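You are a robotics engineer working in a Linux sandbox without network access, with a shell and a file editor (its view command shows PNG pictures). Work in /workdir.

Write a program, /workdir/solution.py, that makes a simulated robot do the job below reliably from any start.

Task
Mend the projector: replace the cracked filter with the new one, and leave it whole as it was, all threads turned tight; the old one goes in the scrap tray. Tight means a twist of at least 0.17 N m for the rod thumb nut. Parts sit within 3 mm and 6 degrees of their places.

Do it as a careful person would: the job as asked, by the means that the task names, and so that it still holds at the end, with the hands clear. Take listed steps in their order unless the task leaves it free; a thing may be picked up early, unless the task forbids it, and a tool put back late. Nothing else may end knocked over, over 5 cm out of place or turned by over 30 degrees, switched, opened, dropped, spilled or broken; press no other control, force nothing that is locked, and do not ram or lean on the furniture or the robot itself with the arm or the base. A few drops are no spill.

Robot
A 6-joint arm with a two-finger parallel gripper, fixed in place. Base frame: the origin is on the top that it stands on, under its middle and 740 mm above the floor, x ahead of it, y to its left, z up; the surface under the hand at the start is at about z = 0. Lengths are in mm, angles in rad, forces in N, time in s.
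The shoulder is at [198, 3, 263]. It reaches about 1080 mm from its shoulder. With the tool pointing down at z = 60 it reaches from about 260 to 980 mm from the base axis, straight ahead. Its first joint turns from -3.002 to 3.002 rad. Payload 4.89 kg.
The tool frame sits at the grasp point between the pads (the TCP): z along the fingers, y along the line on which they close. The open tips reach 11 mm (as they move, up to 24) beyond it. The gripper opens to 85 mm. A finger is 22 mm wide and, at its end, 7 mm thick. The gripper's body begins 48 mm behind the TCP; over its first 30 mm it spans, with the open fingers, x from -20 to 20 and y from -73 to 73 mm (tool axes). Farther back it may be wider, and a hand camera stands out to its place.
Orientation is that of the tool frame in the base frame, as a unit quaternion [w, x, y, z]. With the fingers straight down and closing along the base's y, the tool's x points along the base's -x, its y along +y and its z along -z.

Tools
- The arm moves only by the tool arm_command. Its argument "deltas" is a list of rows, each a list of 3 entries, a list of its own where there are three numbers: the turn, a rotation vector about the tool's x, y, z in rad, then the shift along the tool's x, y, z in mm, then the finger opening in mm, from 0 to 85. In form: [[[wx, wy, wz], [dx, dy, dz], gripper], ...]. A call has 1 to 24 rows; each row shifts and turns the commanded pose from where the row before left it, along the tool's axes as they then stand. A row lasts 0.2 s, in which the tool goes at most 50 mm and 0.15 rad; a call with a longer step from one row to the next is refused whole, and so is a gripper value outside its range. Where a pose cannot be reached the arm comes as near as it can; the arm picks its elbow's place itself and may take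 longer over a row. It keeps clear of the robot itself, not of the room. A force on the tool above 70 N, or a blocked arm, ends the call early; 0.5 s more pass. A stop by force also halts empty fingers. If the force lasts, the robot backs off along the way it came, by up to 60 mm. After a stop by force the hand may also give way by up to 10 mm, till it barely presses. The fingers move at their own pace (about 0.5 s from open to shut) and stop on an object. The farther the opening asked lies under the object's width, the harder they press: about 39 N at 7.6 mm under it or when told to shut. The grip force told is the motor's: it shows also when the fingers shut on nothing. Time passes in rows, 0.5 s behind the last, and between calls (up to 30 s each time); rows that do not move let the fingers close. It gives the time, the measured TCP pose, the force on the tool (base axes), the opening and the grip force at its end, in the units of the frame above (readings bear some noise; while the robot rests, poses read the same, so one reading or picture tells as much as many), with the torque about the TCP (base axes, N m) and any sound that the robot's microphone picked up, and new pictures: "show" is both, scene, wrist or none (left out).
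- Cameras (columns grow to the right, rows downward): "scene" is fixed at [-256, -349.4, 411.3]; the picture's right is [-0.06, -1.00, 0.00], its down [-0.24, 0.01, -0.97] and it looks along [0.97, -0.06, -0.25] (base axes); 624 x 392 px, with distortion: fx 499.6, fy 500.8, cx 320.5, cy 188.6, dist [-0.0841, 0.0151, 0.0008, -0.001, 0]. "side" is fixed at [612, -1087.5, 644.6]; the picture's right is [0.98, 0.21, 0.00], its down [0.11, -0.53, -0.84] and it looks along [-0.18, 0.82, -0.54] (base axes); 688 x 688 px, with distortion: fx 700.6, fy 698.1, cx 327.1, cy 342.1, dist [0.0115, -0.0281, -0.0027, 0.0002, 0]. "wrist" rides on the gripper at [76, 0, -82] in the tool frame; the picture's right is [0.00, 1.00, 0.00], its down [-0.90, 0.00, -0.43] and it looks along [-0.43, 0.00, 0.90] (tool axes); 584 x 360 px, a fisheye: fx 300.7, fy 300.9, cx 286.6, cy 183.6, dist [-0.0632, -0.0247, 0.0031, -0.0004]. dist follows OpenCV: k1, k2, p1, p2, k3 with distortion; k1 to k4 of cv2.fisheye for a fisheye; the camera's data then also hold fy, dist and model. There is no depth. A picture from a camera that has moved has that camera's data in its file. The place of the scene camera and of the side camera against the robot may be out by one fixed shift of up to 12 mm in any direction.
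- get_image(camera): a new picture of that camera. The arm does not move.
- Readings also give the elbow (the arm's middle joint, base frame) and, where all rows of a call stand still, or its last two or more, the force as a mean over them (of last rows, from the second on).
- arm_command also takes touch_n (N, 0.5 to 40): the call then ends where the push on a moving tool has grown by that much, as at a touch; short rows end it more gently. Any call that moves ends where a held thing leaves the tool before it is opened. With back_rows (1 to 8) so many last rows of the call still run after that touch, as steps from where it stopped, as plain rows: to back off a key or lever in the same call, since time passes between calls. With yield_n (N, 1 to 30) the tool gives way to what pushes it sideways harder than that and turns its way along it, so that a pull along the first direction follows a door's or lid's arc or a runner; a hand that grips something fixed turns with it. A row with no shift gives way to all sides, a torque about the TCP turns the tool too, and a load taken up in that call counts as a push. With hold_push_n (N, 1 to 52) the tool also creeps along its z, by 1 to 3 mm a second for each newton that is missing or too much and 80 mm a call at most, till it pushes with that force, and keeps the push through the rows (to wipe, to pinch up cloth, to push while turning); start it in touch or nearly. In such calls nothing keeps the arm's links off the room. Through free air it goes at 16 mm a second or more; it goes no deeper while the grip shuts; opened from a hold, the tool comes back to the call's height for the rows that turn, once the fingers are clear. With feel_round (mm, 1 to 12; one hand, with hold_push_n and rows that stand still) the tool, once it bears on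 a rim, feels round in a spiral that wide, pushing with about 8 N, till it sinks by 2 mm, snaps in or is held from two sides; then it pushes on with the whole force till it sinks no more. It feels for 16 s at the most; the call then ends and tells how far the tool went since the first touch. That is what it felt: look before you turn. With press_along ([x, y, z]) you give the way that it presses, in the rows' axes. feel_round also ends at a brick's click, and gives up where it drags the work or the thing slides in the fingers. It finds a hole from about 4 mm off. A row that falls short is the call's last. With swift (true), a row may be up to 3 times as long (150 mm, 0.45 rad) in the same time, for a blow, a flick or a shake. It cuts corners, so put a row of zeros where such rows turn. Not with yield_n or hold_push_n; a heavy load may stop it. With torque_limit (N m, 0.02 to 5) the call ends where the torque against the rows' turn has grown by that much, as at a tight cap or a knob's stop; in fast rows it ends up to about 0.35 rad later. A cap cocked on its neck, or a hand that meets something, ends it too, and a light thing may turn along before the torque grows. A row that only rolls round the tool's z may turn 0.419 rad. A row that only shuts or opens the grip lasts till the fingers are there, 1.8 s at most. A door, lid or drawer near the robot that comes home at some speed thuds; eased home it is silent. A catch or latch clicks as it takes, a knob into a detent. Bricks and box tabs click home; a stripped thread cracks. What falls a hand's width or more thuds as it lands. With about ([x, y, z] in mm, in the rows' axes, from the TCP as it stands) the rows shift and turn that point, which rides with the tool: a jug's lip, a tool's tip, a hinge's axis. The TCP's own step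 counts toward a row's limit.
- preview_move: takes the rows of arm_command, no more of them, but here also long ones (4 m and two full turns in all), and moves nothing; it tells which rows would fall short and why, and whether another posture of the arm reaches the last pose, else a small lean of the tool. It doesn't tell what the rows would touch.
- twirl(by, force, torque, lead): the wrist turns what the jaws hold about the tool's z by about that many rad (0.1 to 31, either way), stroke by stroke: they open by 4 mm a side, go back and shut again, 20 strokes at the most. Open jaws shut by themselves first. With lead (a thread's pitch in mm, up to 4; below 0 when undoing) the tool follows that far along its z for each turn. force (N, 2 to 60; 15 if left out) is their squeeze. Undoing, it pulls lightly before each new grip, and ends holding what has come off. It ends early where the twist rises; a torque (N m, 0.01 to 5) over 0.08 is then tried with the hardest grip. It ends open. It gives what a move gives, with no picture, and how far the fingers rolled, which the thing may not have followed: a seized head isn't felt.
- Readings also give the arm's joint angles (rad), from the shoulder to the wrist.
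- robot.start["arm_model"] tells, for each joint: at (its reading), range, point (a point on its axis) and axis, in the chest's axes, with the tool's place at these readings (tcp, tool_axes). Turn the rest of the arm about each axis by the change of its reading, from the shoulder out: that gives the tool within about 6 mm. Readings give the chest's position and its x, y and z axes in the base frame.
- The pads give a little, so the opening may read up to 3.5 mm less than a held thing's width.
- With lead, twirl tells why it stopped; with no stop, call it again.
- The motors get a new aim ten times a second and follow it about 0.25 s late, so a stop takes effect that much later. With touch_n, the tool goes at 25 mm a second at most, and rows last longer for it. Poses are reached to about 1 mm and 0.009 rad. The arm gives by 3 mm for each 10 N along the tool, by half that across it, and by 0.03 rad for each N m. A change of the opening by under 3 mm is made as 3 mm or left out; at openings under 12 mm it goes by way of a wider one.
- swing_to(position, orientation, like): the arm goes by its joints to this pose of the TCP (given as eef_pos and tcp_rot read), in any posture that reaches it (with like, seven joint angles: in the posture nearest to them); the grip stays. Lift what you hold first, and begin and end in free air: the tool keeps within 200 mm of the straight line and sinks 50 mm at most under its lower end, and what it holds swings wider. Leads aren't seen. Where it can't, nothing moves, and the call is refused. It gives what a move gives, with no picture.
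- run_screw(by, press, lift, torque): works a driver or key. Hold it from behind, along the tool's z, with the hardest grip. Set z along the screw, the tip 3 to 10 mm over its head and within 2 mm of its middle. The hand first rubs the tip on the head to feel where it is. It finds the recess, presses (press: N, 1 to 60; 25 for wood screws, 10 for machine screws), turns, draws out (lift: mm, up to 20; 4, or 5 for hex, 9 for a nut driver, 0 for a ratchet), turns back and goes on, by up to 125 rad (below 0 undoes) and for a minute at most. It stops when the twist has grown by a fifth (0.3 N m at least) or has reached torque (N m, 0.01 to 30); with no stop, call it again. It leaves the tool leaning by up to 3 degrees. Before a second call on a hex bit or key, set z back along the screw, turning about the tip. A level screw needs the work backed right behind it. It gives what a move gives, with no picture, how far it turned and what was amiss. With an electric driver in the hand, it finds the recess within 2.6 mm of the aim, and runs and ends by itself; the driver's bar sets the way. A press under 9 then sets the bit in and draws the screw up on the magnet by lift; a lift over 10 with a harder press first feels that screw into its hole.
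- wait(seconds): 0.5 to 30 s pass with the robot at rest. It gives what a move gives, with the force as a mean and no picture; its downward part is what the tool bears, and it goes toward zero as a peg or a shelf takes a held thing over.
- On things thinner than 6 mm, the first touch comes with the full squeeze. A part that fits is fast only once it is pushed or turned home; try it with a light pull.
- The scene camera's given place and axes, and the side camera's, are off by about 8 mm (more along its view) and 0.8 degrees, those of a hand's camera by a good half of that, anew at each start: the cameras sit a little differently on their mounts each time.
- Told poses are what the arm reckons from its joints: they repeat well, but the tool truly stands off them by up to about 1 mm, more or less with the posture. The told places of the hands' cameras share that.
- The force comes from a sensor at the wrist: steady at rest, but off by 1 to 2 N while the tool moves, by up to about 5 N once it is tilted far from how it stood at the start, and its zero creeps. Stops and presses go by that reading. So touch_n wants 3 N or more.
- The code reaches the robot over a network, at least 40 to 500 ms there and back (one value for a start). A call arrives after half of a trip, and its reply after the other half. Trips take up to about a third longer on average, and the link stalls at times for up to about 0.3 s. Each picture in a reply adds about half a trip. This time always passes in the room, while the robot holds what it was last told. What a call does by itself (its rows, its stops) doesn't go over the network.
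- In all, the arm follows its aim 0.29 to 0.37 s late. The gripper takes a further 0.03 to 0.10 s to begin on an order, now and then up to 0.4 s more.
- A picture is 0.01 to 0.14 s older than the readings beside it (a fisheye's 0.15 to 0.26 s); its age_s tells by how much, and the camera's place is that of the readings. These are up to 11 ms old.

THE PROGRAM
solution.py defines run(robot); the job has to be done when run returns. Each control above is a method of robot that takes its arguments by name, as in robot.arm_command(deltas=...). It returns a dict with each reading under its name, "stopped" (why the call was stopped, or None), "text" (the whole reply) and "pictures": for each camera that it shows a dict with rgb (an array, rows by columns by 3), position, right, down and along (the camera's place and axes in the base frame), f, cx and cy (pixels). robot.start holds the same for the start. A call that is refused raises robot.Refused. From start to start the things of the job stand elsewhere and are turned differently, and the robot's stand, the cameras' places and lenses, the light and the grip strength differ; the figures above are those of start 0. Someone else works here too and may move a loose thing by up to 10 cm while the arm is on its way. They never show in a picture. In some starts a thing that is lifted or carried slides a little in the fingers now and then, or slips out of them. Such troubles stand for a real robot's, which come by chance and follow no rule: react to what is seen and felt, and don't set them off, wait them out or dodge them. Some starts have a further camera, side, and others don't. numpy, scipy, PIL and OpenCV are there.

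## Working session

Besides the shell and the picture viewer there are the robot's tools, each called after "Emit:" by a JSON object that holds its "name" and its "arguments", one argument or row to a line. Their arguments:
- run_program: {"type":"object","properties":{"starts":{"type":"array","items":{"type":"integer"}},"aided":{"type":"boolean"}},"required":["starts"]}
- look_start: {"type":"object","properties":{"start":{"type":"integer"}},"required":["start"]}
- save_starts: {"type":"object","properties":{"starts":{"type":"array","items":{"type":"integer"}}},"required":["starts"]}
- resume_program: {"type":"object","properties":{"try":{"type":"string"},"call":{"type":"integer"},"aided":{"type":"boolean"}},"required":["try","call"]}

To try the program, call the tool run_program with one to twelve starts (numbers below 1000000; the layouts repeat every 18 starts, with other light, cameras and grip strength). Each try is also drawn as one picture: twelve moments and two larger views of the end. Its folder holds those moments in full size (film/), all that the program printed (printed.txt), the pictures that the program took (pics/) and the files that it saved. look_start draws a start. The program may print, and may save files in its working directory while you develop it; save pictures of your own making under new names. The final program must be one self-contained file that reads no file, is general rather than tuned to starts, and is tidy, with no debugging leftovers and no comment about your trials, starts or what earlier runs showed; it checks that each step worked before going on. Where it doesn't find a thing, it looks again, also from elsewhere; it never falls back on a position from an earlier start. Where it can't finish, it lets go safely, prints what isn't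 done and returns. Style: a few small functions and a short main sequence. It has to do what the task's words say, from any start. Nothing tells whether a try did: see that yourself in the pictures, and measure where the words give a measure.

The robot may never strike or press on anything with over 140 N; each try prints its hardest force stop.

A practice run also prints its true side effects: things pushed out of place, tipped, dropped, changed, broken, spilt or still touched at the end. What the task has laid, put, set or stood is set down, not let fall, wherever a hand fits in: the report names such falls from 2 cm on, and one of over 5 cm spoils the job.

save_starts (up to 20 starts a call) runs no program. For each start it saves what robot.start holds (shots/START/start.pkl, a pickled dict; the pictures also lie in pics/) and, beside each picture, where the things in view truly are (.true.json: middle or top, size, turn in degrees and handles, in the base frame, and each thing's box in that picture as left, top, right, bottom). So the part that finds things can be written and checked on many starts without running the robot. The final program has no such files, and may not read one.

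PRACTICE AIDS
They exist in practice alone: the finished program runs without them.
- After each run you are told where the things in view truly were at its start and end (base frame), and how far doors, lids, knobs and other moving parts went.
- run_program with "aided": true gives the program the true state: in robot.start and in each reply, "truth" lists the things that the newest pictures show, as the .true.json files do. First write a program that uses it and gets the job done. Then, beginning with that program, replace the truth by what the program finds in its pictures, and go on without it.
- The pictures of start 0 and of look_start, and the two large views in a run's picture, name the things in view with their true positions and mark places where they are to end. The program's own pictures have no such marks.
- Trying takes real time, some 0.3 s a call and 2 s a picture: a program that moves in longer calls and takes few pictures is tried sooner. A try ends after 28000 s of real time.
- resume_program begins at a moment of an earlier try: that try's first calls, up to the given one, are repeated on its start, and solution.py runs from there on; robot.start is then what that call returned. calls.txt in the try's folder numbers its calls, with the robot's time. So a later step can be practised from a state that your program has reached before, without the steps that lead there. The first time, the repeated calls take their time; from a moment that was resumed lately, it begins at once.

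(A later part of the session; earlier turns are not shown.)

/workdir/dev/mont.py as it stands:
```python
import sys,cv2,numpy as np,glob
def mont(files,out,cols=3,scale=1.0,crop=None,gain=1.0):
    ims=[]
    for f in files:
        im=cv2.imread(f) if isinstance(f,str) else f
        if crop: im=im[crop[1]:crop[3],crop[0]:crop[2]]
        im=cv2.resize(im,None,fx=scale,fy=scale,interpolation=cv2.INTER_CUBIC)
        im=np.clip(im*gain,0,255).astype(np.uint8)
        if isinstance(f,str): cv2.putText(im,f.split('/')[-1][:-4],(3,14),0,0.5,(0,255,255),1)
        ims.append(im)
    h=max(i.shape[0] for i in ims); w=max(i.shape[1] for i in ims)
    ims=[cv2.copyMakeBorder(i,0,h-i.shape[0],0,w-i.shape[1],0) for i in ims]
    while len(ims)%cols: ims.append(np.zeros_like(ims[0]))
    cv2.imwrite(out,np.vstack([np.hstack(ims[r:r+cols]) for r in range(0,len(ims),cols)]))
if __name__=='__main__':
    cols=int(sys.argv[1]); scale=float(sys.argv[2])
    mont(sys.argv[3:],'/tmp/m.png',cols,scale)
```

```bash
cd /workdir; sed -n 1,110p runs/011_start17/log.txt | cut -c1-210
```

```text
#0 0s == find_projector []
#2 0s travel [380, 380, 380] [630.76  86.02 380.  ]
#28 32s cal 8 [3.45 1.83 5.62] [ 9.81 -4.17  4.65] [635.88 107.28] 179.94 0.94
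#28 32s == take_off_nut [-34.0]
#30 32s travel [340, 340, 175] [669.88 107.25 175.  ]
#34 40s on rods NUT [[0.97, array([ 0.45, -0.03, -0.84])]]
#36 42s travel [340, 340, 160] [669.88 107.25 160.  ]
#44 53s straddle 0.21 [ 0.02 -0.25 -0.21]
#45 120s twirl None -15.18 [669.8, 107.2, 121.7]
#46 195s twirl None -15.71 [670.2, 107.4, 123.9]
#47 258s twirl None -12.57 [669.3, 107.7, 125.4]
#48 277s twirl it has come off its thread and is still held -3.14 [670.1, 107.3, 130.1]
#49 278s grip 24.5 37.6 [-0.1, -0.1, -0.8]
#50 280s costs [0.17 0.13 0.14 0.15 0.16 0.13 0.14 0.31 0.22 0.28 0.27 0.32 0.27 0.28 0.16 0.17 0.11 0.12 0.15 0.14 0.16 0.33 0.37 0.37 0.38 0.37 0.27 0.27 0.41 0.37 0.35 0.33 0.35 0.34 0.33 0.84 1.04 0.77 1.02
 0.77 0.74 0.74]
#52 280s travel [340, 340, 155] [610.1  -22.75 155.  ]
#59 301s set down -1.15 [609.8, -22.7, 25.2]
#61 303s == take_off_nut [-34.0]
#63 303s travel [340, 340, 175] [669.88 107.25 175.  ]
#67 310s on rods NUT [[0.19, array([ 23.84,   2.79, -46.17])]]
#69 310s travel [340, 340, 175] [669.88 107.25 175.  ]
#73 318s on rods NUT [[0.25, array([-4.47, -0.51, 13.14])]]
#75 318s travel [340, 340, 175] [669.88 107.25 175.  ]
#79 327s on rods NUT [[0.23, array([-2.01, -6.99, 23.83])]]
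#79 327s == take_off_nut [34.0]
#81 327s travel [340, 340, 175] [601.88 107.32 175.  ]
#85 334s on rods NUT [[0.98, array([ 0.58, -0.01, -0.76])]]
#87 335s travel [340, 340, 160] [601.88 107.32 160.  ]
#92 344s straddle 0.49 [ 0.32  0.18 -0.49]
#93 410s twirl None -15.18 [601.8, 107.7, 122.0]
#94 472s twirl None -12.57 [600.7, 108.0, 123.5]
#95 536s twirl None -12.57 [601.0, 107.8, 126.6]
#96 554s twirl it has come off its thread and is still held -3.14 [601.0, 107.5, 132.4]
#97 555s grip 24.7 36.8 [0.3, -0.2, -0.3]
#98 557s costs [0.4  0.55 0.58 0.56 0.6  0.42 0.42 0.45 0.51 0.59 0.65 0.51 0.56 0.37 0.6  0.62 1.   0.7  0.97 0.61 0.84 0.45 0.53 0.45 0.7  0.46 0.76 0.47 0.25 0.24 0.22 0.2  0.25 0.28 0.28 0.37 0.28 0.35 0.32
 0.37 0.32 0.34]
#100 557s travel [340, 340, 155] [701.   -22.45 155.  ]
#107 576s set down -0.55 [701.4, -21.7, 25.8]
#109 579s == take_off_nut [34.0]
#111 579s travel [340, 340, 175] [601.88 107.32 175.  ]
#115 586s on rods NUT [[0.27, array([ 1.96, -4.22, 16.47])]]
#117 586s travel [340, 340, 175] [601.88 107.32 175.  ]
#121 593s on rods NUT [[0.19, array([1.57, 1.54, 4.67])]]
#123 593s travel [340, 340, 175] [601.88 107.32 175.  ]
#127 602s on rods NUT [[0.16, array([-2.1 , -6.89, 23.27])]]
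#127 602s == scrap_filter []
#129 602s travel [340, 340, 340] [659.06 207.81 340.  ]
#132 608s found scrap tray [array([658.62, 207.13,   0.  ]), 178.28, 1.0, 'TRAY'] rough [659.06 207.81]
#134 608s travel [340, 340, 175] [635.88 107.28 175.  ]
#137 612s on rods FITTED_FILTER [[1.0, array([-0.14,  0.06, -0.  ])]]
#138 614s costs [0.03 0.03]
#140 614s travel [340, 340, 155] [635.74 107.34 155.  ]
#145 621s hover 0 [array([ 0.31, -0.25]), 1.0, 'FITTED_FILTER']
#147 625s straddle 0.5 [ 0.55 -0.29 -0.5 ]
#148 626s grip 43.9 31.3 [2.4, 1.7, 2.7]
#149 630s costs [0.66 0.67]
#151 630s travel [340, 340, 155] [658.62 207.13 155.  ]
#156 642s hover 0 [array([-10.81,   0.53]), 0.56, 'TRAY']
#156 642s hover 4.0 None
#156 642s SETBACK the thing is not where it was seen
#156 642s costs [1.3  1.   1.26 0.87 0.91 0.83 1.2  1.21 1.28 1.51 1.23 1.53 1.24 1.26 1.18 1.07 1.26 1.2  1.24 1.08 1.   0.3  0.38 0.37 0.37 0.46 0.44 0.45 0.74 0.75 0.75 0.77 0.74 0.78 0.77 1.07 1.04 1.01 0.9
 0.83 0.97 0.78]
#158 642s travel [340, 340, 155] [788.86 107.21 155.  ]
#165 662s set down 0.1 [789.3, 107.1, 24.4]
#167 664s == scrap_filter []
#169 664s travel [340, 340, 340] [659.09 207.04 340.  ]
#172 669s found scrap tray [array([658.63, 207.09,   0.  ]), -1.54, 1.0, 'TRAY'] rough [659.09 207.04]
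#174 669s travel [340, 340, 175] [635.88 107.28 175.  ]
#177 674s on rods FITTED_FILTER [[1.0, array([  1.06,   0.17, -22.1 ])]]
#178 675s costs [0.24 0.09]
#179 675s PREVIEW would fall short: row 11, 12, 13, 14, 15, 16, 17 (row 11: joint 6 at its end (1 is at the shoulder); short by 
#180 675s PREVIEW would fall short: row 11, 12, 13, 14, 15, 16, 17 (row 11: joint 6 at its end (1 is at the shoulder); short by 
#181 675s PREVIEW would fall short: row 10, 11, 12, 13, 14 (row 10: joint 6 at its end (1 is at the shoulder); short by 21.0 mm 
#182 675s PREVIEW would fall short: row 9, 10, 11, 12 (row 9: joint 6 at its end (1 is at the shoulder); short by 19.0 mm and 0.
#183 675s PREVIEW would fall short: row 8, 9, 10 (row 8: joint 6 at its end (1 is at the shoulder); short by 10.0 mm and 0.035 r
#184 675s PREVIEW would fall short: row 8, 9, 10 (row 8: joint 6 at its end (1 is at the shoulder); short by 10.0 mm and 0.035 r
#186 675s travel [340, 340, 155] [636.94 107.45 155.  ]
#191 684s hover 0 [array([ 0.4 , -0.21]), 0.81, 'FITTED_FILTER']
#193 689s straddle 0.9 [ 0.26  0.56 -0.9 ]
#194 690s grip 43.9 33.0 [0.2, -0.1, 1.5]
#195 693s costs [0.78 0.63]
#197 693s travel [340, 340, 155] [658.63 207.09 155.  ]
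#202 710s hover 0 [array([ 9.28, -0.13]), 0.56, 'TRAY']
#202 710s hover 4.0 None
#202 710s SETBACK the thing is not where it was seen
#202 710s costs [1.39 1.07 1.28 0.88 0.9  0.83 1.19 1.2  1.29 1.52 1.28 1.57 1.3  1.32 1.18 1.09 1.27 1.26 1.29 1.15 1.06 0.67 0.7  0.6  0.69 0.54 0.56 0.53 1.04 0.94 1.09 0.92 0.87 0.97 0.78 1.99 1.86 2.35 2.1
 2.32 1.96 1.99]
#204 710s travel [340, 340, 155] [778.57  17.34 155.  ]
#212 736s set down -0.8 [778.7, 17.6, 23.5]
#214 738s == scrap_filter []
#216 738s travel [340, 340, 340] [658.84 207.15 340.  ]
#219 746s found scrap tray [array([658.41, 207.15,   0.  ]), -1.56, 1.0, 'TRAY'] rough [658.84 207.15]
#221 746s travel [340, 340, 175] [635.88 107.28 175.  ]
#224 750s on rods FITTED_FILTER [[0.27, array([-14.36,   2.23,  40.46])]]
#226 750s travel [340, 340, 175] [635.88 107.28 175.  ]
#230 757s on rods FITTED_FILTER [[0.1, array([ 0.53,  0.13, -7.85])]]
#232 757s travel [340, 340, 175] [635.88 107.28 175.  ]
#236 766s on rods FITTED_FILTER [[0.23, array([ 3.09, -0.63, 13.04])]]
#238 766s travel [340, 340, 340] [789.06 106.84 340.  ]
#241 772s found cracked filter [array([788.6 , 107.09,   0.  ]), -1.61, 1.0, 'FILTER'] rough [789.06 106.84]
#242 774s costs [0.39 0.24]
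#243 774s PREVIEW would fall short: row 7, 8, 9, 10, 11, 12, 13, 14, 15 (row 7: joint 6 at its end (1 is at the shoulder); short
#244 774s PREVIEW would fall short: row 7, 8, 9, 10, 11, 12, 13, 14, 15 (row 7: joint 6 at its end (1 is at the shoulder); short
#245 774s PREVIEW would fall short: row 8, 9, 10, 11, 12, 13, 14 (row 8: joint 6 at its end (1 is at the shoulder); short by 1.0
#246 774s PREVIEW would fall short: row 9, 10, 11, 12, 13, 14 (row 9: joint 6 at its end (1 is at the shoulder); short by 1.0 mm
#247 774s PREVIEW would fall short: row 10, 11, 12, 13, 14 (row 10: joint 6 at its end (1 is at the shoulder); short by 1.0 mm a
#249 774s travel [340, 340, 155] [788.6  107.09 155.  ]
#253 784s hover 0 [array([ 0.17, -0.18]), 0.91, 'FILTER']
#258 792s straddle 0.2 [-0.17  0.59 -0.2 ]
#259 793s grip 43.9 31.8 [0.5, -0.2, 1.3]
```

```bash
cd /workdir; for s in 6 9 12 10 5; do echo "== $s"; grep -n -m1 "== scrap" runs/011_start$s/log.txt; awk '/== scrap/{c++} c>=1 && c<=2' runs/011_start$s/log.txt | grep -v travel | cut -c1-170 | head -42; done
```

```text
== 6
53:#145 731s == scrap_filter []
#145 731s == scrap_filter []
#150 736s found scrap tray [array([ 675.77, -374.82,    0.  ]), 135.02, 1.0, 'TRAY'] rough [ 677.66 -376.47]
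#155 741s on rods FITTED_FILTER [[1.0, array([ 0.35, -0.34, -0.99])]]
#156 742s costs [0.2 0.2]
#163 749s hover 0 [array([ 0.05, -0.09]), 1.0, 'FITTED_FILTER']
#168 756s straddle 0.89 [ 0.3  -0.12  0.89]
#169 758s grip 43.9 30.0 [0.0, -0.6, 1.4]
#170 761s costs [0.61 0.61]
#177 774s hover 0 [array([-9.98, 10.54]), 0.44, 'TRAY']
#177 774s hover 4.0 None
#177 774s SETBACK the thing is not where it was seen
#177 774s costs [0.2  0.25 0.2  0.19 0.2  0.25 0.26 0.16 0.2  0.14 0.14 0.15 0.16 0.15 0.28 0.24 0.25 0.29 0.25 0.24 0.24 0.4  0.41 0.38 0.51 0.41 0.77 0.47 0.27 0.41 0.3
 0.5  0.62 0.56]
#186 794s set down 0.2 [475.2, -505.3, 24.5]
#188 796s == scrap_filter []
#193 802s found scrap tray [array([ 675.5 , -374.48,    0.  ]), 134.96, 1.0, 'TRAY'] rough [ 675.44 -374.98]
#198 806s on rods FITTED_FILTER [[0.94, array([  1.53,  -1.32, -24.45])]]
#199 808s costs [0.28 0.14]
#200 808s PREVIEW would fall short: row 11, 12, 13, 14, 15, 16, 17 (row 11: joint 6 at its end (1 is at the shoulder); short by 
#201 808s PREVIEW would fall short: row 11, 12, 13, 14, 15, 16, 17 (row 11: joint 6 at its end (1 is at the shoulder); short by 
#202 808s PREVIEW would fall short: row 10, 11, 12, 13, 14 (row 10: joint 6 at its end (1 is at the shoulder); short by 31.0 mm 
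#203 808s PREVIEW would fall short: row 9, 10, 11, 12 (row 9: joint 6 at its end (1 is at the shoulder); short by 28.0 mm and 0.
#204 808s PREVIEW would fall short: row 8, 9, 10 (row 8: joint 6 at its end (1 is at the shoulder); short by 15.0 mm and 0.052 r
#205 808s PREVIEW would fall short: row 8, 9, 10 (row 8: joint 6 at its end (1 is at the shoulder); short by 15.0 mm and 0.052 r
#212 817s hover 0 [array([ 0.4 , -0.39]), 0.79, 'FITTED_FILTER']
#216 823s straddle 0.55 [0.17 0.06 0.55]
#217 824s grip 43.9 31.9 [-0.3, -1.5, 1.3]
#218 827s costs [0.74 0.6 ]
#219 827s PREVIEW would fall short: row 12, 13, 14, 15, 16, 17, 18, 19 (row 12: joint 6 at its end (1 is at the shoulder); short
#220 827s PREVIEW would fall short: row 12, 13, 14, 15, 16, 17, 18, 19 (row 12: joint 6 at its end (1 is at the shoulder); short
#221 827s PREVIEW would fall short: row 11, 12, 13, 14, 15, 16 (row 11: joint 6 at its end (1 is at the shoulder); short by 11.0
#222 827s PREVIEW would fall short: row 10, 11, 12, 13, 14 (row 10: joint 6 at its end (1 is at the shoulder); short by 10.0 mm 
#223 827s PREVIEW would fall short: row 9, 10, 11, 12 (row 9: joint 6 at its end (1 is at the shoulder); short by 10.0 mm and 0.
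#224 827s PREVIEW would fall short: row 9, 10, 11 (row 9: joint 6 at its end (1 is at the shoulder); short by 11.0 mm and 0.035 
#231 841s hover 0 [array([-7.73,  8.22]), 0.46, 'TRAY']
#231 841s hover 4.0 None
#231 841s SETBACK the thing is not where it was seen
#231 841s costs [0.16 0.24 0.19 0.22 0.26 0.2  0.21 0.36 0.24 0.4  0.29 0.41 0.3  0.33 0.43 0.46 0.38 0.44 0.45 0.57 0.51 0.71 0.8  0.59 1.02 0.53 1.15 0.61 0.44 0.63 0.5
 1.75 1.55 1.7 ]
#240 861s set down -2.1 [556.4, -544.2, 22.2]
== 9
44:#129 576s == scrap_filter []
#129 576s == scrap_filter []
#134 584s found scrap tray [array([ 312.47, -445.1 ,    0.  ]), 89.97, 1.0, 'TRAY'] rough [ 313.38 -453.46]
#139 590s on rods FITTED_FILTER [[1.0, array([-0.1 , -0.13, -0.52])]]
#140 591s costs [0.11 0.11]
#147 601s hover 0 [array([ 0.25, -0.03]), 1.0, 'FITTED_FILTER']
#152 609s straddle 0.82 [-0.48 -0.17  0.82]
#153 611s grip 44.1 35.1 [0.8, -0.2, 0.7]
#154 614s costs [0.58 0.58]
#161 629s hover 0 [array([ 0.7 , 11.37]), 0.56, 'TRAY']
#161 629s hover 4.0 None
#161 629s SETBACK the thing is not where it was seen
#161 629s costs [0.7  0.73 0.79 0.81 0.83 0.96 0.96 1.29 1.52 1.4  1.62 1.61 1.65 1.58 1.29 1.5  1.36 1.54 1.64 1.78 1.63 0.74 0.63 0.82 0.43 1.06 0.61 1.23 0.51 0.45 0.6
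 1.9  1.65 1.88]
#170 650s set down 0.6 [131.7, -546.0, 24.9]
#172 653s == scrap_filter []
#177 660s found scrap tray [array([ 312.36, -445.22,    0.  ]), 90.06, 1.0, 'TRAY'] rough [ 312.07 -445.02]
#182 666s on rods FITTED_FILTER [[1.0, array([  0.52,  -0.71, -21.83])]]
#183 667s costs [0.23 0.08]
#190 681s hover 0 [array([-0.38,  1.83]), 0.88, 'FITTED_FILTER']
#192 686s straddle 0.07 [ 0.03 -0.25 -0.07]
#193 688s grip 44.1 41.6 [0.1, 0.0, 0.3]
#194 691s costs [0.72 0.57]
#201 706s hover 0 [array([ 1.02, -9.26]), 0.51, 'TRAY']
#201 706s hover 4.0 None
#201 706s SETBACK the thing is not where it was seen
#201 706s costs [1.56 1.78 1.63 1.86 1.89 2.07 1.92 1.53 1.75 1.63 1.85 1.8  1.9  1.81 0.67 0.6  0.81 0.42 0.92 0.52 1.12 0.63 0.6  0.66 0.58 0.66 0.66 0.68 1.66 1.87 1.8
 1.88 1.41 1.84]
#210 728s set down -2.4 [382.1, -295.7, 21.9]
== 12
46:#135 598s == scrap_filter []
#135 598s == scrap_filter []
#140 604s found scrap tray [array([ 228.2 , -800.66,    0.  ]), 74.67, 1.0, 'TRAY'] rough [ 226.97 -803.47]
#145 609s on rods FITTED_FILTER [[1.0, array([-0.31,  0.05,  0.32])]]
#146 611s costs [0.16 0.16]
#153 618s hover 0 [array([0.32, 0.1 ]), 1.0, 'FITTED_FILTER']
#157 625s straddle 0.52 [-0.27  0.01 -0.52]
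#158 626s grip 44.0 29.7 [0.1, 1.0, 0.1]
#159 629s costs [0.52 0.56]
#166 643s hover 0 [array([ 4.51, 14.  ]), 0.44, 'TRAY']
#166 643s hover 4.0 None
#166 643s SETBACK the thing is not where it was seen
#166 643s costs [0.05 0.06 0.01 0.04 0.01 0.01 0.02 1.13 1.04 1.14 0.82 1.33 0.71 1.33 0.54 0.42 0.38 0.55 0.4  0.62 0.6  0.04 0.04 0.05 0.05 0.05 0.05 0.06 0.77 0.67 0.6
 0.24 0.13 0.22]
#175 663s set down 4.1 [138.6, -671.4, 28.4]
#177 665s == scrap_filter []
#182 671s found scrap tray [array([ 228.04, -800.67,    0.  ]), 74.54, 1.0, 'TRAY'] rough [ 226.72 -804.24]
#187 677s on rods FITTED_FILTER [[1.0, array([  0.35,  -0.87, -22.25])]]
#188 678s costs [0.21 0.06]
#195 690s hover 0 [array([-0.46,  2.54]), 0.83, 'FITTED_FILTER']
#200 698s straddle 0.95 [ 0.04 -0.29 -0.95]
#201 699s grip 44.0 31.0 [-0.3, 0.7, -0.2]
#202 702s costs [0.67 0.55]
#209 716s hover 0 [array([-2.08, -9.69]), 0.56, 'TRAY']
#209 716s hover 4.0 None
#209 716s SETBACK the thing is not where it was seen
#209 716s costs [0.86 0.68 1.01 0.51 1.3  0.55 1.19 0.53 0.4  0.38 0.51 0.47 0.56 0.58 0.45 0.38 0.68 0.39 0.74 0.52 0.58 0.75 0.66 0.7  0.57 0.71 0.62 1.03 0.14 0.09 0.0
 0.09 0.11 0.12]
#218 739s set down -1.7 [107.4, -751.4, 22.6]
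== 10
46:#128 551s == scrap_filter []
#128 551s == scrap_filter []
#133 557s found scrap tray [array([  57.82, -489.45,    0.  ]), 42.5, 1.0, 'TRAY'] rough [  58.48 -488.3 ]
#138 561s on rods FITTED_FILTER [[1.0, array([-0.06, -0.11, -0.55])]]
#139 562s costs [0.39 0.37]
#147 574s hover 0 [array([0.09, 0.04]), 1.0, 'FITTED_FILTER']
#149 579s straddle 0.45 [-0.   -0.2   0.45]
#150 580s grip 44.1 29.0 [-0.3, -0.1, 0.3]
#151 583s costs [0.46 0.46]
#158 598s hover 0 [array([14.5 , 12.87]), 0.48, 'TRAY']
#158 598s hover 4.0 None
#158 598s SETBACK the thing is not where it was seen
#158 598s costs [0.37 0.41 0.34 0.58 0.81 0.61 0.9  0.48 0.68 0.83 0.68 1.14 0.69 0.94 0.42 0.4  0.45 0.49 0.38 0.34 0.34 1.57 1.62 1.78 1.88 1.96 2.09 1.92 1.28 1.23 1.5
 2.28 0.86 1.53]
#167 616s set down 0.1 [107.9, -589.7, 24.4]
#169 618s == scrap_filter []
#175 626s found scrap tray [array([  57.46, -489.45,    0.  ]), 42.52, 1.0, 'TRAY'] rough [  58.43 -490.16]
#181 632s on rods FITTED_FILTER [[0.98, array([  0.21,  -0.73, -21.79])]]
#182 633s costs [0.24 0.4 ]
#189 640s hover 0 [array([-0.23, -0.83]), 0.88, 'FITTED_FILTER']
#191 644s straddle 0.01 [ 0.25 -0.01 -0.01]
#192 646s grip 44.1 30.8 [-0.7, -0.3, 0.2]
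#193 648s costs [0.6  0.45]
#200 664s hover 0 [array([-8.39, -7.89]), 0.44, 'TRAY']
#200 664s hover 4.0 None
#200 664s SETBACK the thing is not where it was seen
#200 664s costs [1.46 1.45 1.63 1.72 1.8  2.09 1.82 0.46 0.45 0.61 0.67 1.12 0.85 1.15 0.47 0.62 0.71 0.63 0.95 0.62 0.85 1.22 1.22 1.32 1.4  1.38 1.43 1.7  1.08 1.05 1.2
 2.42 1.01 1.67]
#211 685s set down 14.7 [157.3, -520.3, 39.0]
#211 685s SETBACK the part does not stand where it should
#211 685s costs [1.47 1.46 1.64 1.72 1.81 2.1  1.83 1.37 1.25 1.32 0.97 1.24 0.64 1.09 0.46 0.64 0.72 0.63 0.95 0.64 0.84 1.16 1.05 0.98 0.99 1.2  1.19 1.55 1.18 1.1  1.2
 2.19 2.63 2.49]
#220 703s set down 8.4 [187.2, -590.3, 32.7]
== 5
45:#128 557s == scrap_filter []
#128 557s == scrap_filter []
#133 563s found scrap tray [array([ 208.62, -445.03,    0.  ]), -8.05, 1.0, 'TRAY'] rough [ 208.59 -446.82]
#138 568s on rods FITTED_FILTER [[1.0, array([-0.38,  0.37,  0.98])]]
#139 569s costs [0.28 0.26]
#146 579s hover 0 [array([ 0.58, -0.86]), 1.0, 'FITTED_FILTER']
#151 586s straddle 0.68 [ 0.4   0.08 -0.68]
#152 587s grip 44.0 35.4 [0.2, -0.8, 0.6]
#153 590s costs [0.52 0.52]
#158 598s STOP stopped in row 8: the held thing left the tool; the commanded pose is now the measured one [209.0, -445.9, 156.0]
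#158 598s SOUND {'heard': 'thud'}
#158 598s SETBACK the part slipped out of the fingers
#158 598s == scrap_filter []
#164 604s found scrap tray [array([ 209.84, -447.28,    0.  ]), -7.34, 1.0, 'TRAY'] rough [ 208.15 -447.16]
#170 610s on rods FITTED_FILTER [[0.98, array([  0.18,  -0.31, -20.43])]]
#171 612s costs [0.06 0.21]
#178 620s hover 0 [array([ 0.01, -0.15]), 0.88, 'FITTED_FILTER']
#183 627s straddle 0.07 [ 0.1   0.05 -0.07]
#184 628s grip 44.0 35.7 [0.4, -0.9, 0.2]
#185 631s costs [0.69 0.54]
#192 645s hover 0 [array([ 9.62, -1.15]), 0.49, 'TRAY']
#192 645s hover 4.0 None
#192 645s SETBACK the thing is not where it was seen
#192 645s costs [0.79 0.96 0.99 1.16 1.19 1.34 1.36 1.07 1.2  1.1  1.34 1.35 1.74 1.83 1.59 1.57 1.66 1.49 1.66 1.73 1.7  1.85 2.11 1.93 2.21 2.16 2.54 2.22 0.97 0.92 1.1
 1.96 2.8  2.23]
#201 664s set down 1.9 [190.4, -587.9, 26.2]
```

```bash
cd /workdir; for s in 6 12 5; do echo "== $s"; grep -B3 -A1 -E "left the tool|does not come off|slipped" runs/011_start$s/log.txt | grep -v "^ " | cut -c1-170 | head -50; done; grep -E "twirl" runs/011_start6/trace.txt | cut -c1-420 | head -12; ls runs/011_start5/pics | grep png | tr '\n' ' '
```

```text
== 6
#95 524s twirl None -15.71 [499.7, -274.9, 123.6]
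#96 597s twirl None -10.56 [501.3, -276.5, 125.5]
#97 654s twirl it turns too hard, or the strokes slip, at about 0.46 N m -5.71 [503.0, -277.2, 126.6]
#99 656s SETBACK the nut does not come off
#99 656s == take_off_nut [34.0]
--
#802 1626s hover 0 [array([ 0.48, -0.13]), 0.96, 'FITTED_FILTER']
#807 1633s straddle 0.46 [-0.05 -0.14 -0.46]
#808 1634s grip 43.9 29.2 [-0.6, -0.4, 1.5]
#809 1637s STOP stopped in row 11: the held thing left the tool; the commanded pose is now the measured one [524.8, -300.8, 119.2]
#809 1637s SETBACK the part slipped out of the fingers
#809 1637s == fit_filter []
== 12
#269 813s costs [1.62 1.46 1.79 1.28 2.07 1.33 1.98 0.46 0.4  0.29 0.4  0.12 0.32 0.27 1.   0.74 0.91 0.57 0.78 0.61 1.03 0.07 0.09 0.07 0.18 0.18 0.26 0.26 0.26 0.2  0.1
#271 813s travel [340, 340, 155] [ 178.69 -690.58  155.  ]
#273 819s STOP stopped in row 5: the held thing left the tool; the commanded pose is now the measured one [179.2, -690.7, 340.6]
#273 819s SOUND {'heard': 'thud'}
#273 819s SETBACK the part slipped out of the fingers
#273 819s == scrap_filter []
--
#314 873s hover 0 [array([ 0.22, -0.4 ]), 0.89, 'FILTER']
#319 880s straddle 0.6 [0.58 0.21 0.6 ]
#320 881s grip 44.0 30.0 [-0.7, 0.2, -0.1]
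#321 884s STOP stopped in row 10: the held thing left the tool; the commanded pose is now the measured one [83.0, -653.3, 59.0]
#321 884s SETBACK the part slipped out of the fingers
#321 884s == scrap_filter []
--
#461 1104s hover 4.0 [array([-0.6 ,  0.19]), 0.71, 'FILTER']
#463 1108s straddle 0.1 [-0.03  0.4   0.1 ]
#464 1109s grip 44.0 32.4 [-0.5, 0.8, 0.7]
#465 1111s STOP stopped in row 7: the held thing left the tool; the commanded pose is now the measured one [248.2, -689.7, 51.3]
#465 1111s SETBACK the part slipped out of the fingers
#465 1111s == scrap_filter []
--
#562 1259s grip 44.0 36.2 [-0.8, 0.4, 0.0]
#563 1262s costs [0.98 0.86]
#565 1262s travel [340, 340, 155] [ 228.17 -800.77  155.  ]
#566 1266s STOP stopped in row 10: the held thing left the tool; the commanded pose is now the measured one [258.5, -579.7, 340.8]
#566 1266s SOUND {'heard': 'thud, thud'}
#566 1266s SETBACK the part slipped out of the fingers
#566 1266s == scrap_filter []
== 5
#152 587s grip 44.0 35.4 [0.2, -0.8, 0.6]
#153 590s costs [0.52 0.52]
#155 590s travel [340, 340, 155] [ 208.62 -445.03  155.  ]
#158 598s STOP stopped in row 8: the held thing left the tool; the commanded pose is now the measured one [209.0, -445.9, 156.0]
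#158 598s SOUND {'heard': 'thud'}
#158 598s SETBACK the part slipped out of the fingers
#158 598s == scrap_filter []
--
#285 775s costs [0.74 0.63 0.68 0.76 0.67 0.74 0.72 1.21 1.22 1.19 1.38 1.18 1.39 1.37 1.17 1.15 1.21 1.34 1.19 1.31 1.26 1.32 1.34 1.51 1.44 1.42 1.48 1.59 0.55 0.48 0.4
#287 775s travel [340, 340, 155] [ 150.08 -547.67  155.  ]
#293 791s STOP stopped in row 7: the held thing left the tool; the commanded pose is now the measured one [150.2, -547.8, 47.4]
#293 791s SETBACK the part slipped out of the fingers
#293 791s == scrap_filter []
43 twirl {'by': -31, 'lead': -1.0, 'force': 30, 'torque': 0.8} {'stopped': None, 'clock': 117.0, 'eef_pos': [547.4, -323.2, 120.9], 'tcp_rot': [-0.001, 0.78, -0.626, 0.007], 'wrist_force': [-0.1, -0.3, 0.4], 'mean force': [-0.15, -0.35, 0.09], 'moment': [0.06, 0.0, 0.01], 'grip_width': 37.6, 'finger_force': 0.1, 'fingers rolled': -15.184, 'strokes': 6}
44 twirl {'by': -31, 'lead': -1.0, 'force': 30, 'torque': 0.8} {'stopped': None, 'clock': 192.7, 'eef_pos': [547.4, -322.7, 123.2], 'tcp_rot': [-0.006, 0.785, -0.619, -0.003], 'wrist_force': [0.1, -0.6, -0.3], 'mean force': [-0.09, -0.79, -0.08], 'moment': [0.07, 0.02, 0.02], 'grip_width': 37.2, 'finger_force': 0.1, 'fingers rolled': -15.708, 'strokes': 6}
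45 twirl {'by': -31, 'lead': -1.0, 'force': 30, 'torque': 0.8} {'stopped': None, 'clock': 265.4, 'eef_pos': [549.2, -324.8, 125.0], 'tcp_rot': [-0.006, 0.1, 0.995, 0.007], 'wrist_force': [-0.4, -0.8, 0.4], 'mean force': [-0.68, -0.55, -0.07], 'moment': [0.11, -0.05, -0.01], 'grip_width': 36.4, 'finger_force': 0.0, 'fingers rolled': -10.559, 'strokes': 6}
46 twirl {'by': -31, 'lead': -1.0, 'force': 30, 'torque': 0.8} {'stopped': 'it has come off its thread and is still held', 'clock': 316.5, 'eef_pos': [547.6, -324.1, 132.5], 'tcp_rot': [-0.007, 0.81, -0.586, -0.004], 'wrist_force': [0.1, -0.5, -0.5], 'moment': [0.07, 0.03, 0.01], 'grip_width': 24.4, 'finger_force': 36.8, 'fingers rolled': -8.378, 'strokes': 6}
94 twirl {'by': -31, 'lead': -1.0, 'force': 30, 'torque': 0.8} {'stopped': None, 'clock': 447.8, 'eef_pos': [499.2, -274.6, 121.0], 'tcp_rot': [-0.004, 0.782, -0.624, 0.0], 'wrist_force': [0.4, -1.0, 0.0], 'mean force': [0.2, -0.88, 0.08], 'moment': [0.15, 0.1, 0.0], 'grip_width': 37.6, 'finger_force': 0.3, 'fingers rolled': -15.184, 'strokes': 6}
95 twirl {'by': -31, 'lead': -1.0, 'force': 30, 'torque': 0.8} {'stopped': None, 'clock': 524.0, 'eef_pos': [499.7, -274.9, 123.6], 'tcp_rot': [-0.003, 0.782, -0.623, -0.009], 'wrist_force': [0.2, -0.5, 0.3], 'mean force': [0.25, -0.83, 0.05], 'moment': [0.06, 0.05, -0.01], 'grip_width': 37.2, 'finger_force': 0.1, 'fingers rolled': -15.708, 'strokes': 6}
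96 twirl {'by': -31, 'lead': -1.0, 'force': 30, 'torque': 0.8} {'stopped': None, 'clock': 597.2, 'eef_pos': [501.3, -276.5, 125.5], 'tcp_rot': [-0.011, 0.104, 0.995, 0.005], 'wrist_force': [0.3, -0.5, 0.4], 'mean force': [0.14, -0.56, 0.42], 'moment': [0.08, 0.04, 0.01], 'grip_width': 36.4, 'finger_force': 0.0, 'fingers rolled': -10.559, 'strokes': 6}
97 twirl {'by': -31, 'lead': -1.0, 'force': 30, 'torque': 0.8} {'stopped': 'it turns too hard, or the strokes slip, at about 0.46 N m', 'clock': 654.4, 'eef_pos': [503.0, -277.2, 126.6], 'tcp_rot': [-0.01, 0.145, 0.989, 0.001], 'wrist_force': [0.2, -0.4, 0.2], 'mean force': [0.04, -0.42, 0.31], 'moment': [0.06, 0.02, 0.0], 'grip_width': 37.6, 'finger_force': 0.0, 'fingers rolled': -5.707, 'strokes': 7}
114 twirl {'by': -31, 'lead': -1.0, 'force': 30, 'torque': 0.8} {'stopped': 'it has come off its thread and is still held', 'clock': 682.4, 'eef_pos': [499.7, -276.8, 129.7], 'tcp_rot': [-0.001, 0.783, -0.622, -0.002], 'wrist_force': [0.4, 0.2, -0.3], 'moment': [-0.02, 0.06, -0.02], 'grip_width': 24.8, 'finger_force': 36.4, 'fingers rolled': -2.618, 'strokes': 2}
000_scene.png 000_side.png 000_wrist.png 005_wrist.png 009_wrist.png 013_wrist.png 016_wrist.png 020_wrist.png 023_wrist.png 027_wrist.png 030_wrist.png 033_wrist.png 041_wrist.png 081_wrist.png 088_wrist.png 094_wrist.png 101_wrist.png 135_wrist.png 141_wrist.png 147_wrist.png 152_wrist.png 157_wrist.png 166_wrist.png 185_wrist.png 191_wrist.png 199_wrist.png 214_wrist.png 230_wrist.png 235_wrist.png 240_wrist.png 246_wrist.png 252_wrist.png 257_wrist.png 265_wrist.png 271_wrist.png 277_wrist.png 283_wrist.png 289_wrist.png 298_wrist.png 310_wrist.png 325_wrist.png 331_wrist.png 337_wrist.png 343_wrist.png 348_wrist.png 353_wrist.png 357_wrist.png 362_wrist.png 366_wrist.png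 374_wrist.png 378_wrist.png 382_wrist.png 390_wrist.png 394_wrist.png 399_wrist.png 403_wrist.png 407_wrist.png 411_wrist.png 415_wrist.png 419_wrist.png 423_wrist.png 429_wrist.png 433_wrist.png 437_wrist.png 449_wrist.png 455_wrist.png 461_wrist.png 467_wrist.png 472_wrist.png 476_wrist.png 480_wrist.png 486_wrist.png 490_wrist.png 498_wrist.png 502_wrist.png 506_wrist.png 514_wrist.png 518_wrist.png 522_wrist.png 526_wrist.png 530_wrist.png 534_wrist.png 538_wrist.png 542_wrist.png 546_wrist.png 553_wrist.png 557_wrist.png 561_wrist.png 572_wrist.png 578_wrist.png 584_wrist.png 590_wrist.png 596_wrist.png 600_wrist.png 604_wrist.png 609_wrist.png 613_wrist.png 621_wrist.png 625_wrist.png 629_wrist.png 637_wrist.png 641_wrist.png 645_wrist.png 649_wrist.png 653_wrist.png 658_wrist.png 662_wrist.png 666_wrist.png 670_wrist.png 675_wrist.png 679_wrist.png 683_wrist.png 692_wrist.png 697_wrist.png 703_wrist.png 709_wrist.png 716_wrist.png 721_wrist.png 725_wrist.png 731_wrist.png 735_wrist.png 739_wrist.png 747_wrist.png 751_wrist.png 755_wrist.png 759_wrist.png 763_wrist.png 768_wrist.png 772_wrist.png 776_wrist.png 780_wrist.png 785_wrist.png 789_wrist.png 793_wrist.png 802_wrist.png 808_wrist.png 814_wrist.png 820_wrist.png 826_wrist.png 830_wrist.png 836_wrist.png 840_wrist.png 844_wrist.png 852_wrist.png 856_wrist.png 860_wrist.png 864_wrist.png 868_wrist.png 872_wrist.png 876_wrist.png 880_wrist.png 884_wrist.png 890_wrist.png 894_wrist.png 899_wrist.png 
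```

View /workdir/runs/011_start5/film.png

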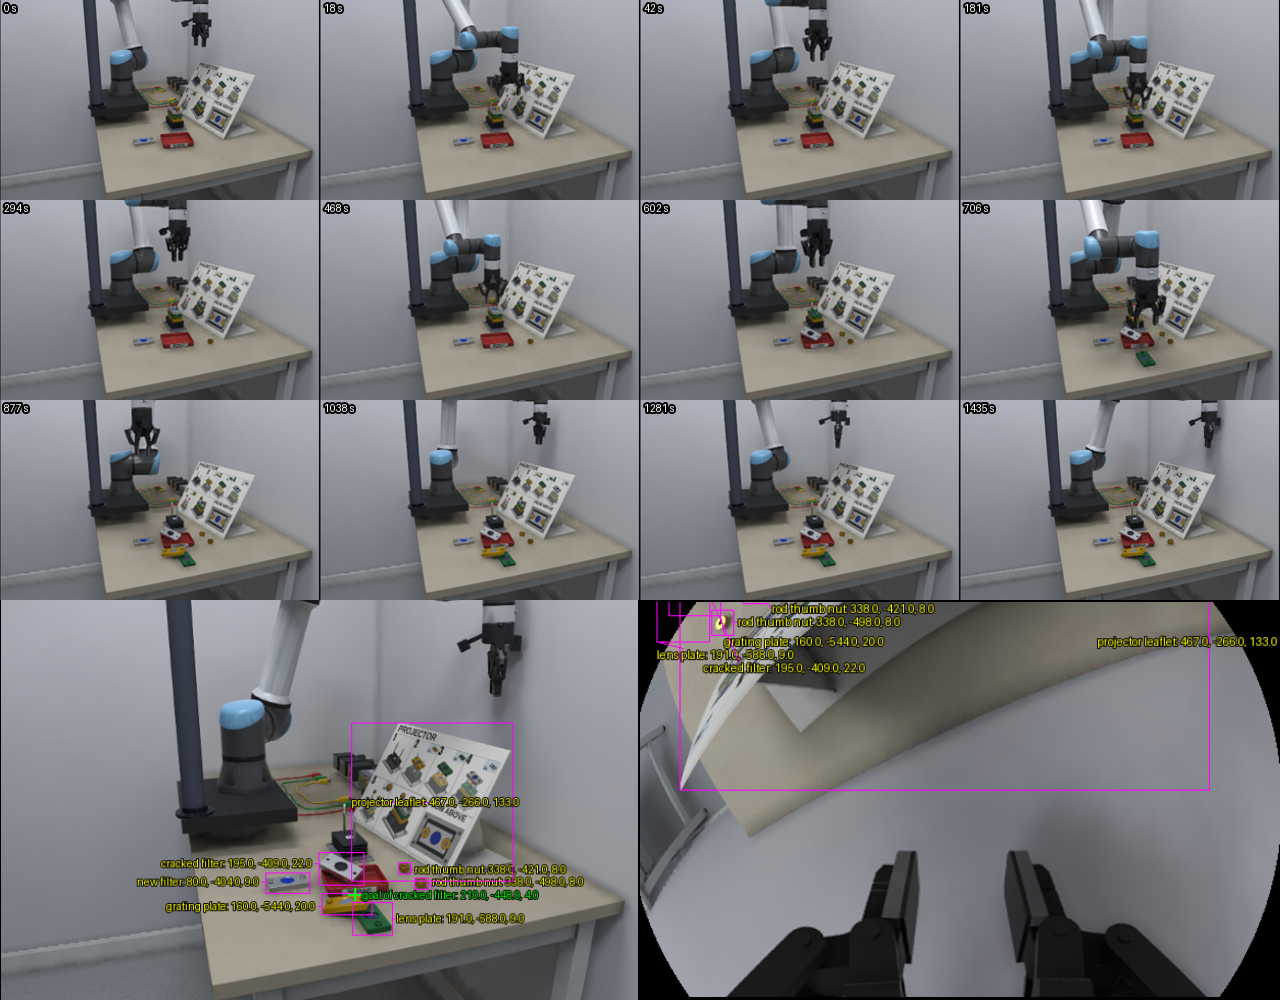

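```bash
cd /workdir; grep -E "STOP" runs/011_start5/log.txt | cut -c1-230; python3 dev/mont.py 3 1 runs/011_start5/pics/{166,185,191}_wrist.png runs/011_start17/pics/$(ls runs/011_start17/pics | grep wrist.png | sed -n 20p) runs/011_start17/pics/$(ls runs/011_start17/pics | grep wrist.png | sed -n 21p) runs/011_start17/pics/$(ls runs/011_start17/pics | grep wrist.png | sed -n 23p); cp /tmp/m.png /tmp/m1.png; python3 dev/mont.py 6 .5 $(for i in $(seq 0 17); do ls shots/$i/pics/000_scene.png; done)
```

```text
#158 598s STOP stopped in row 8: the held thing left the tool; the commanded pose is now the measured one [209.0, -445.9, 156.0]
#293 791s STOP stopped in row 7: the held thing left the tool; the commanded pose is now the measured one [150.2, -547.8, 47.4]
#412 921s STOP stopped in row 4: the force on the tool passed its limit at 76 N (the readings are from after the stop); the commanded pose is now the measured one [652.9, -248.0, 381.5]
#533 1054s STOP stopped in row 4: the force on the tool passed its limit at 74 N (the readings are from after the stop); the commanded pose is now the measured one [651.4, -257.6, 378.0]
#653 1189s STOP stopped in row 4: the force on the tool passed its limit at 72 N (the readings are from after the stop); the commanded pose is now the measured one [652.0, -254.3, 380.3]
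#761 1314s STOP stopped in row 4: the force on the tool passed its limit at 72 N (the readings are from after the stop); the commanded pose is now the measured one [651.9, -254.8, 379.1]
#865 1435s STOP stopped in row 4: the force on the tool passed its limit at 71 N (the readings are from after the stop); the commanded pose is now the measured one [650.3, -259.8, 380.3]
```

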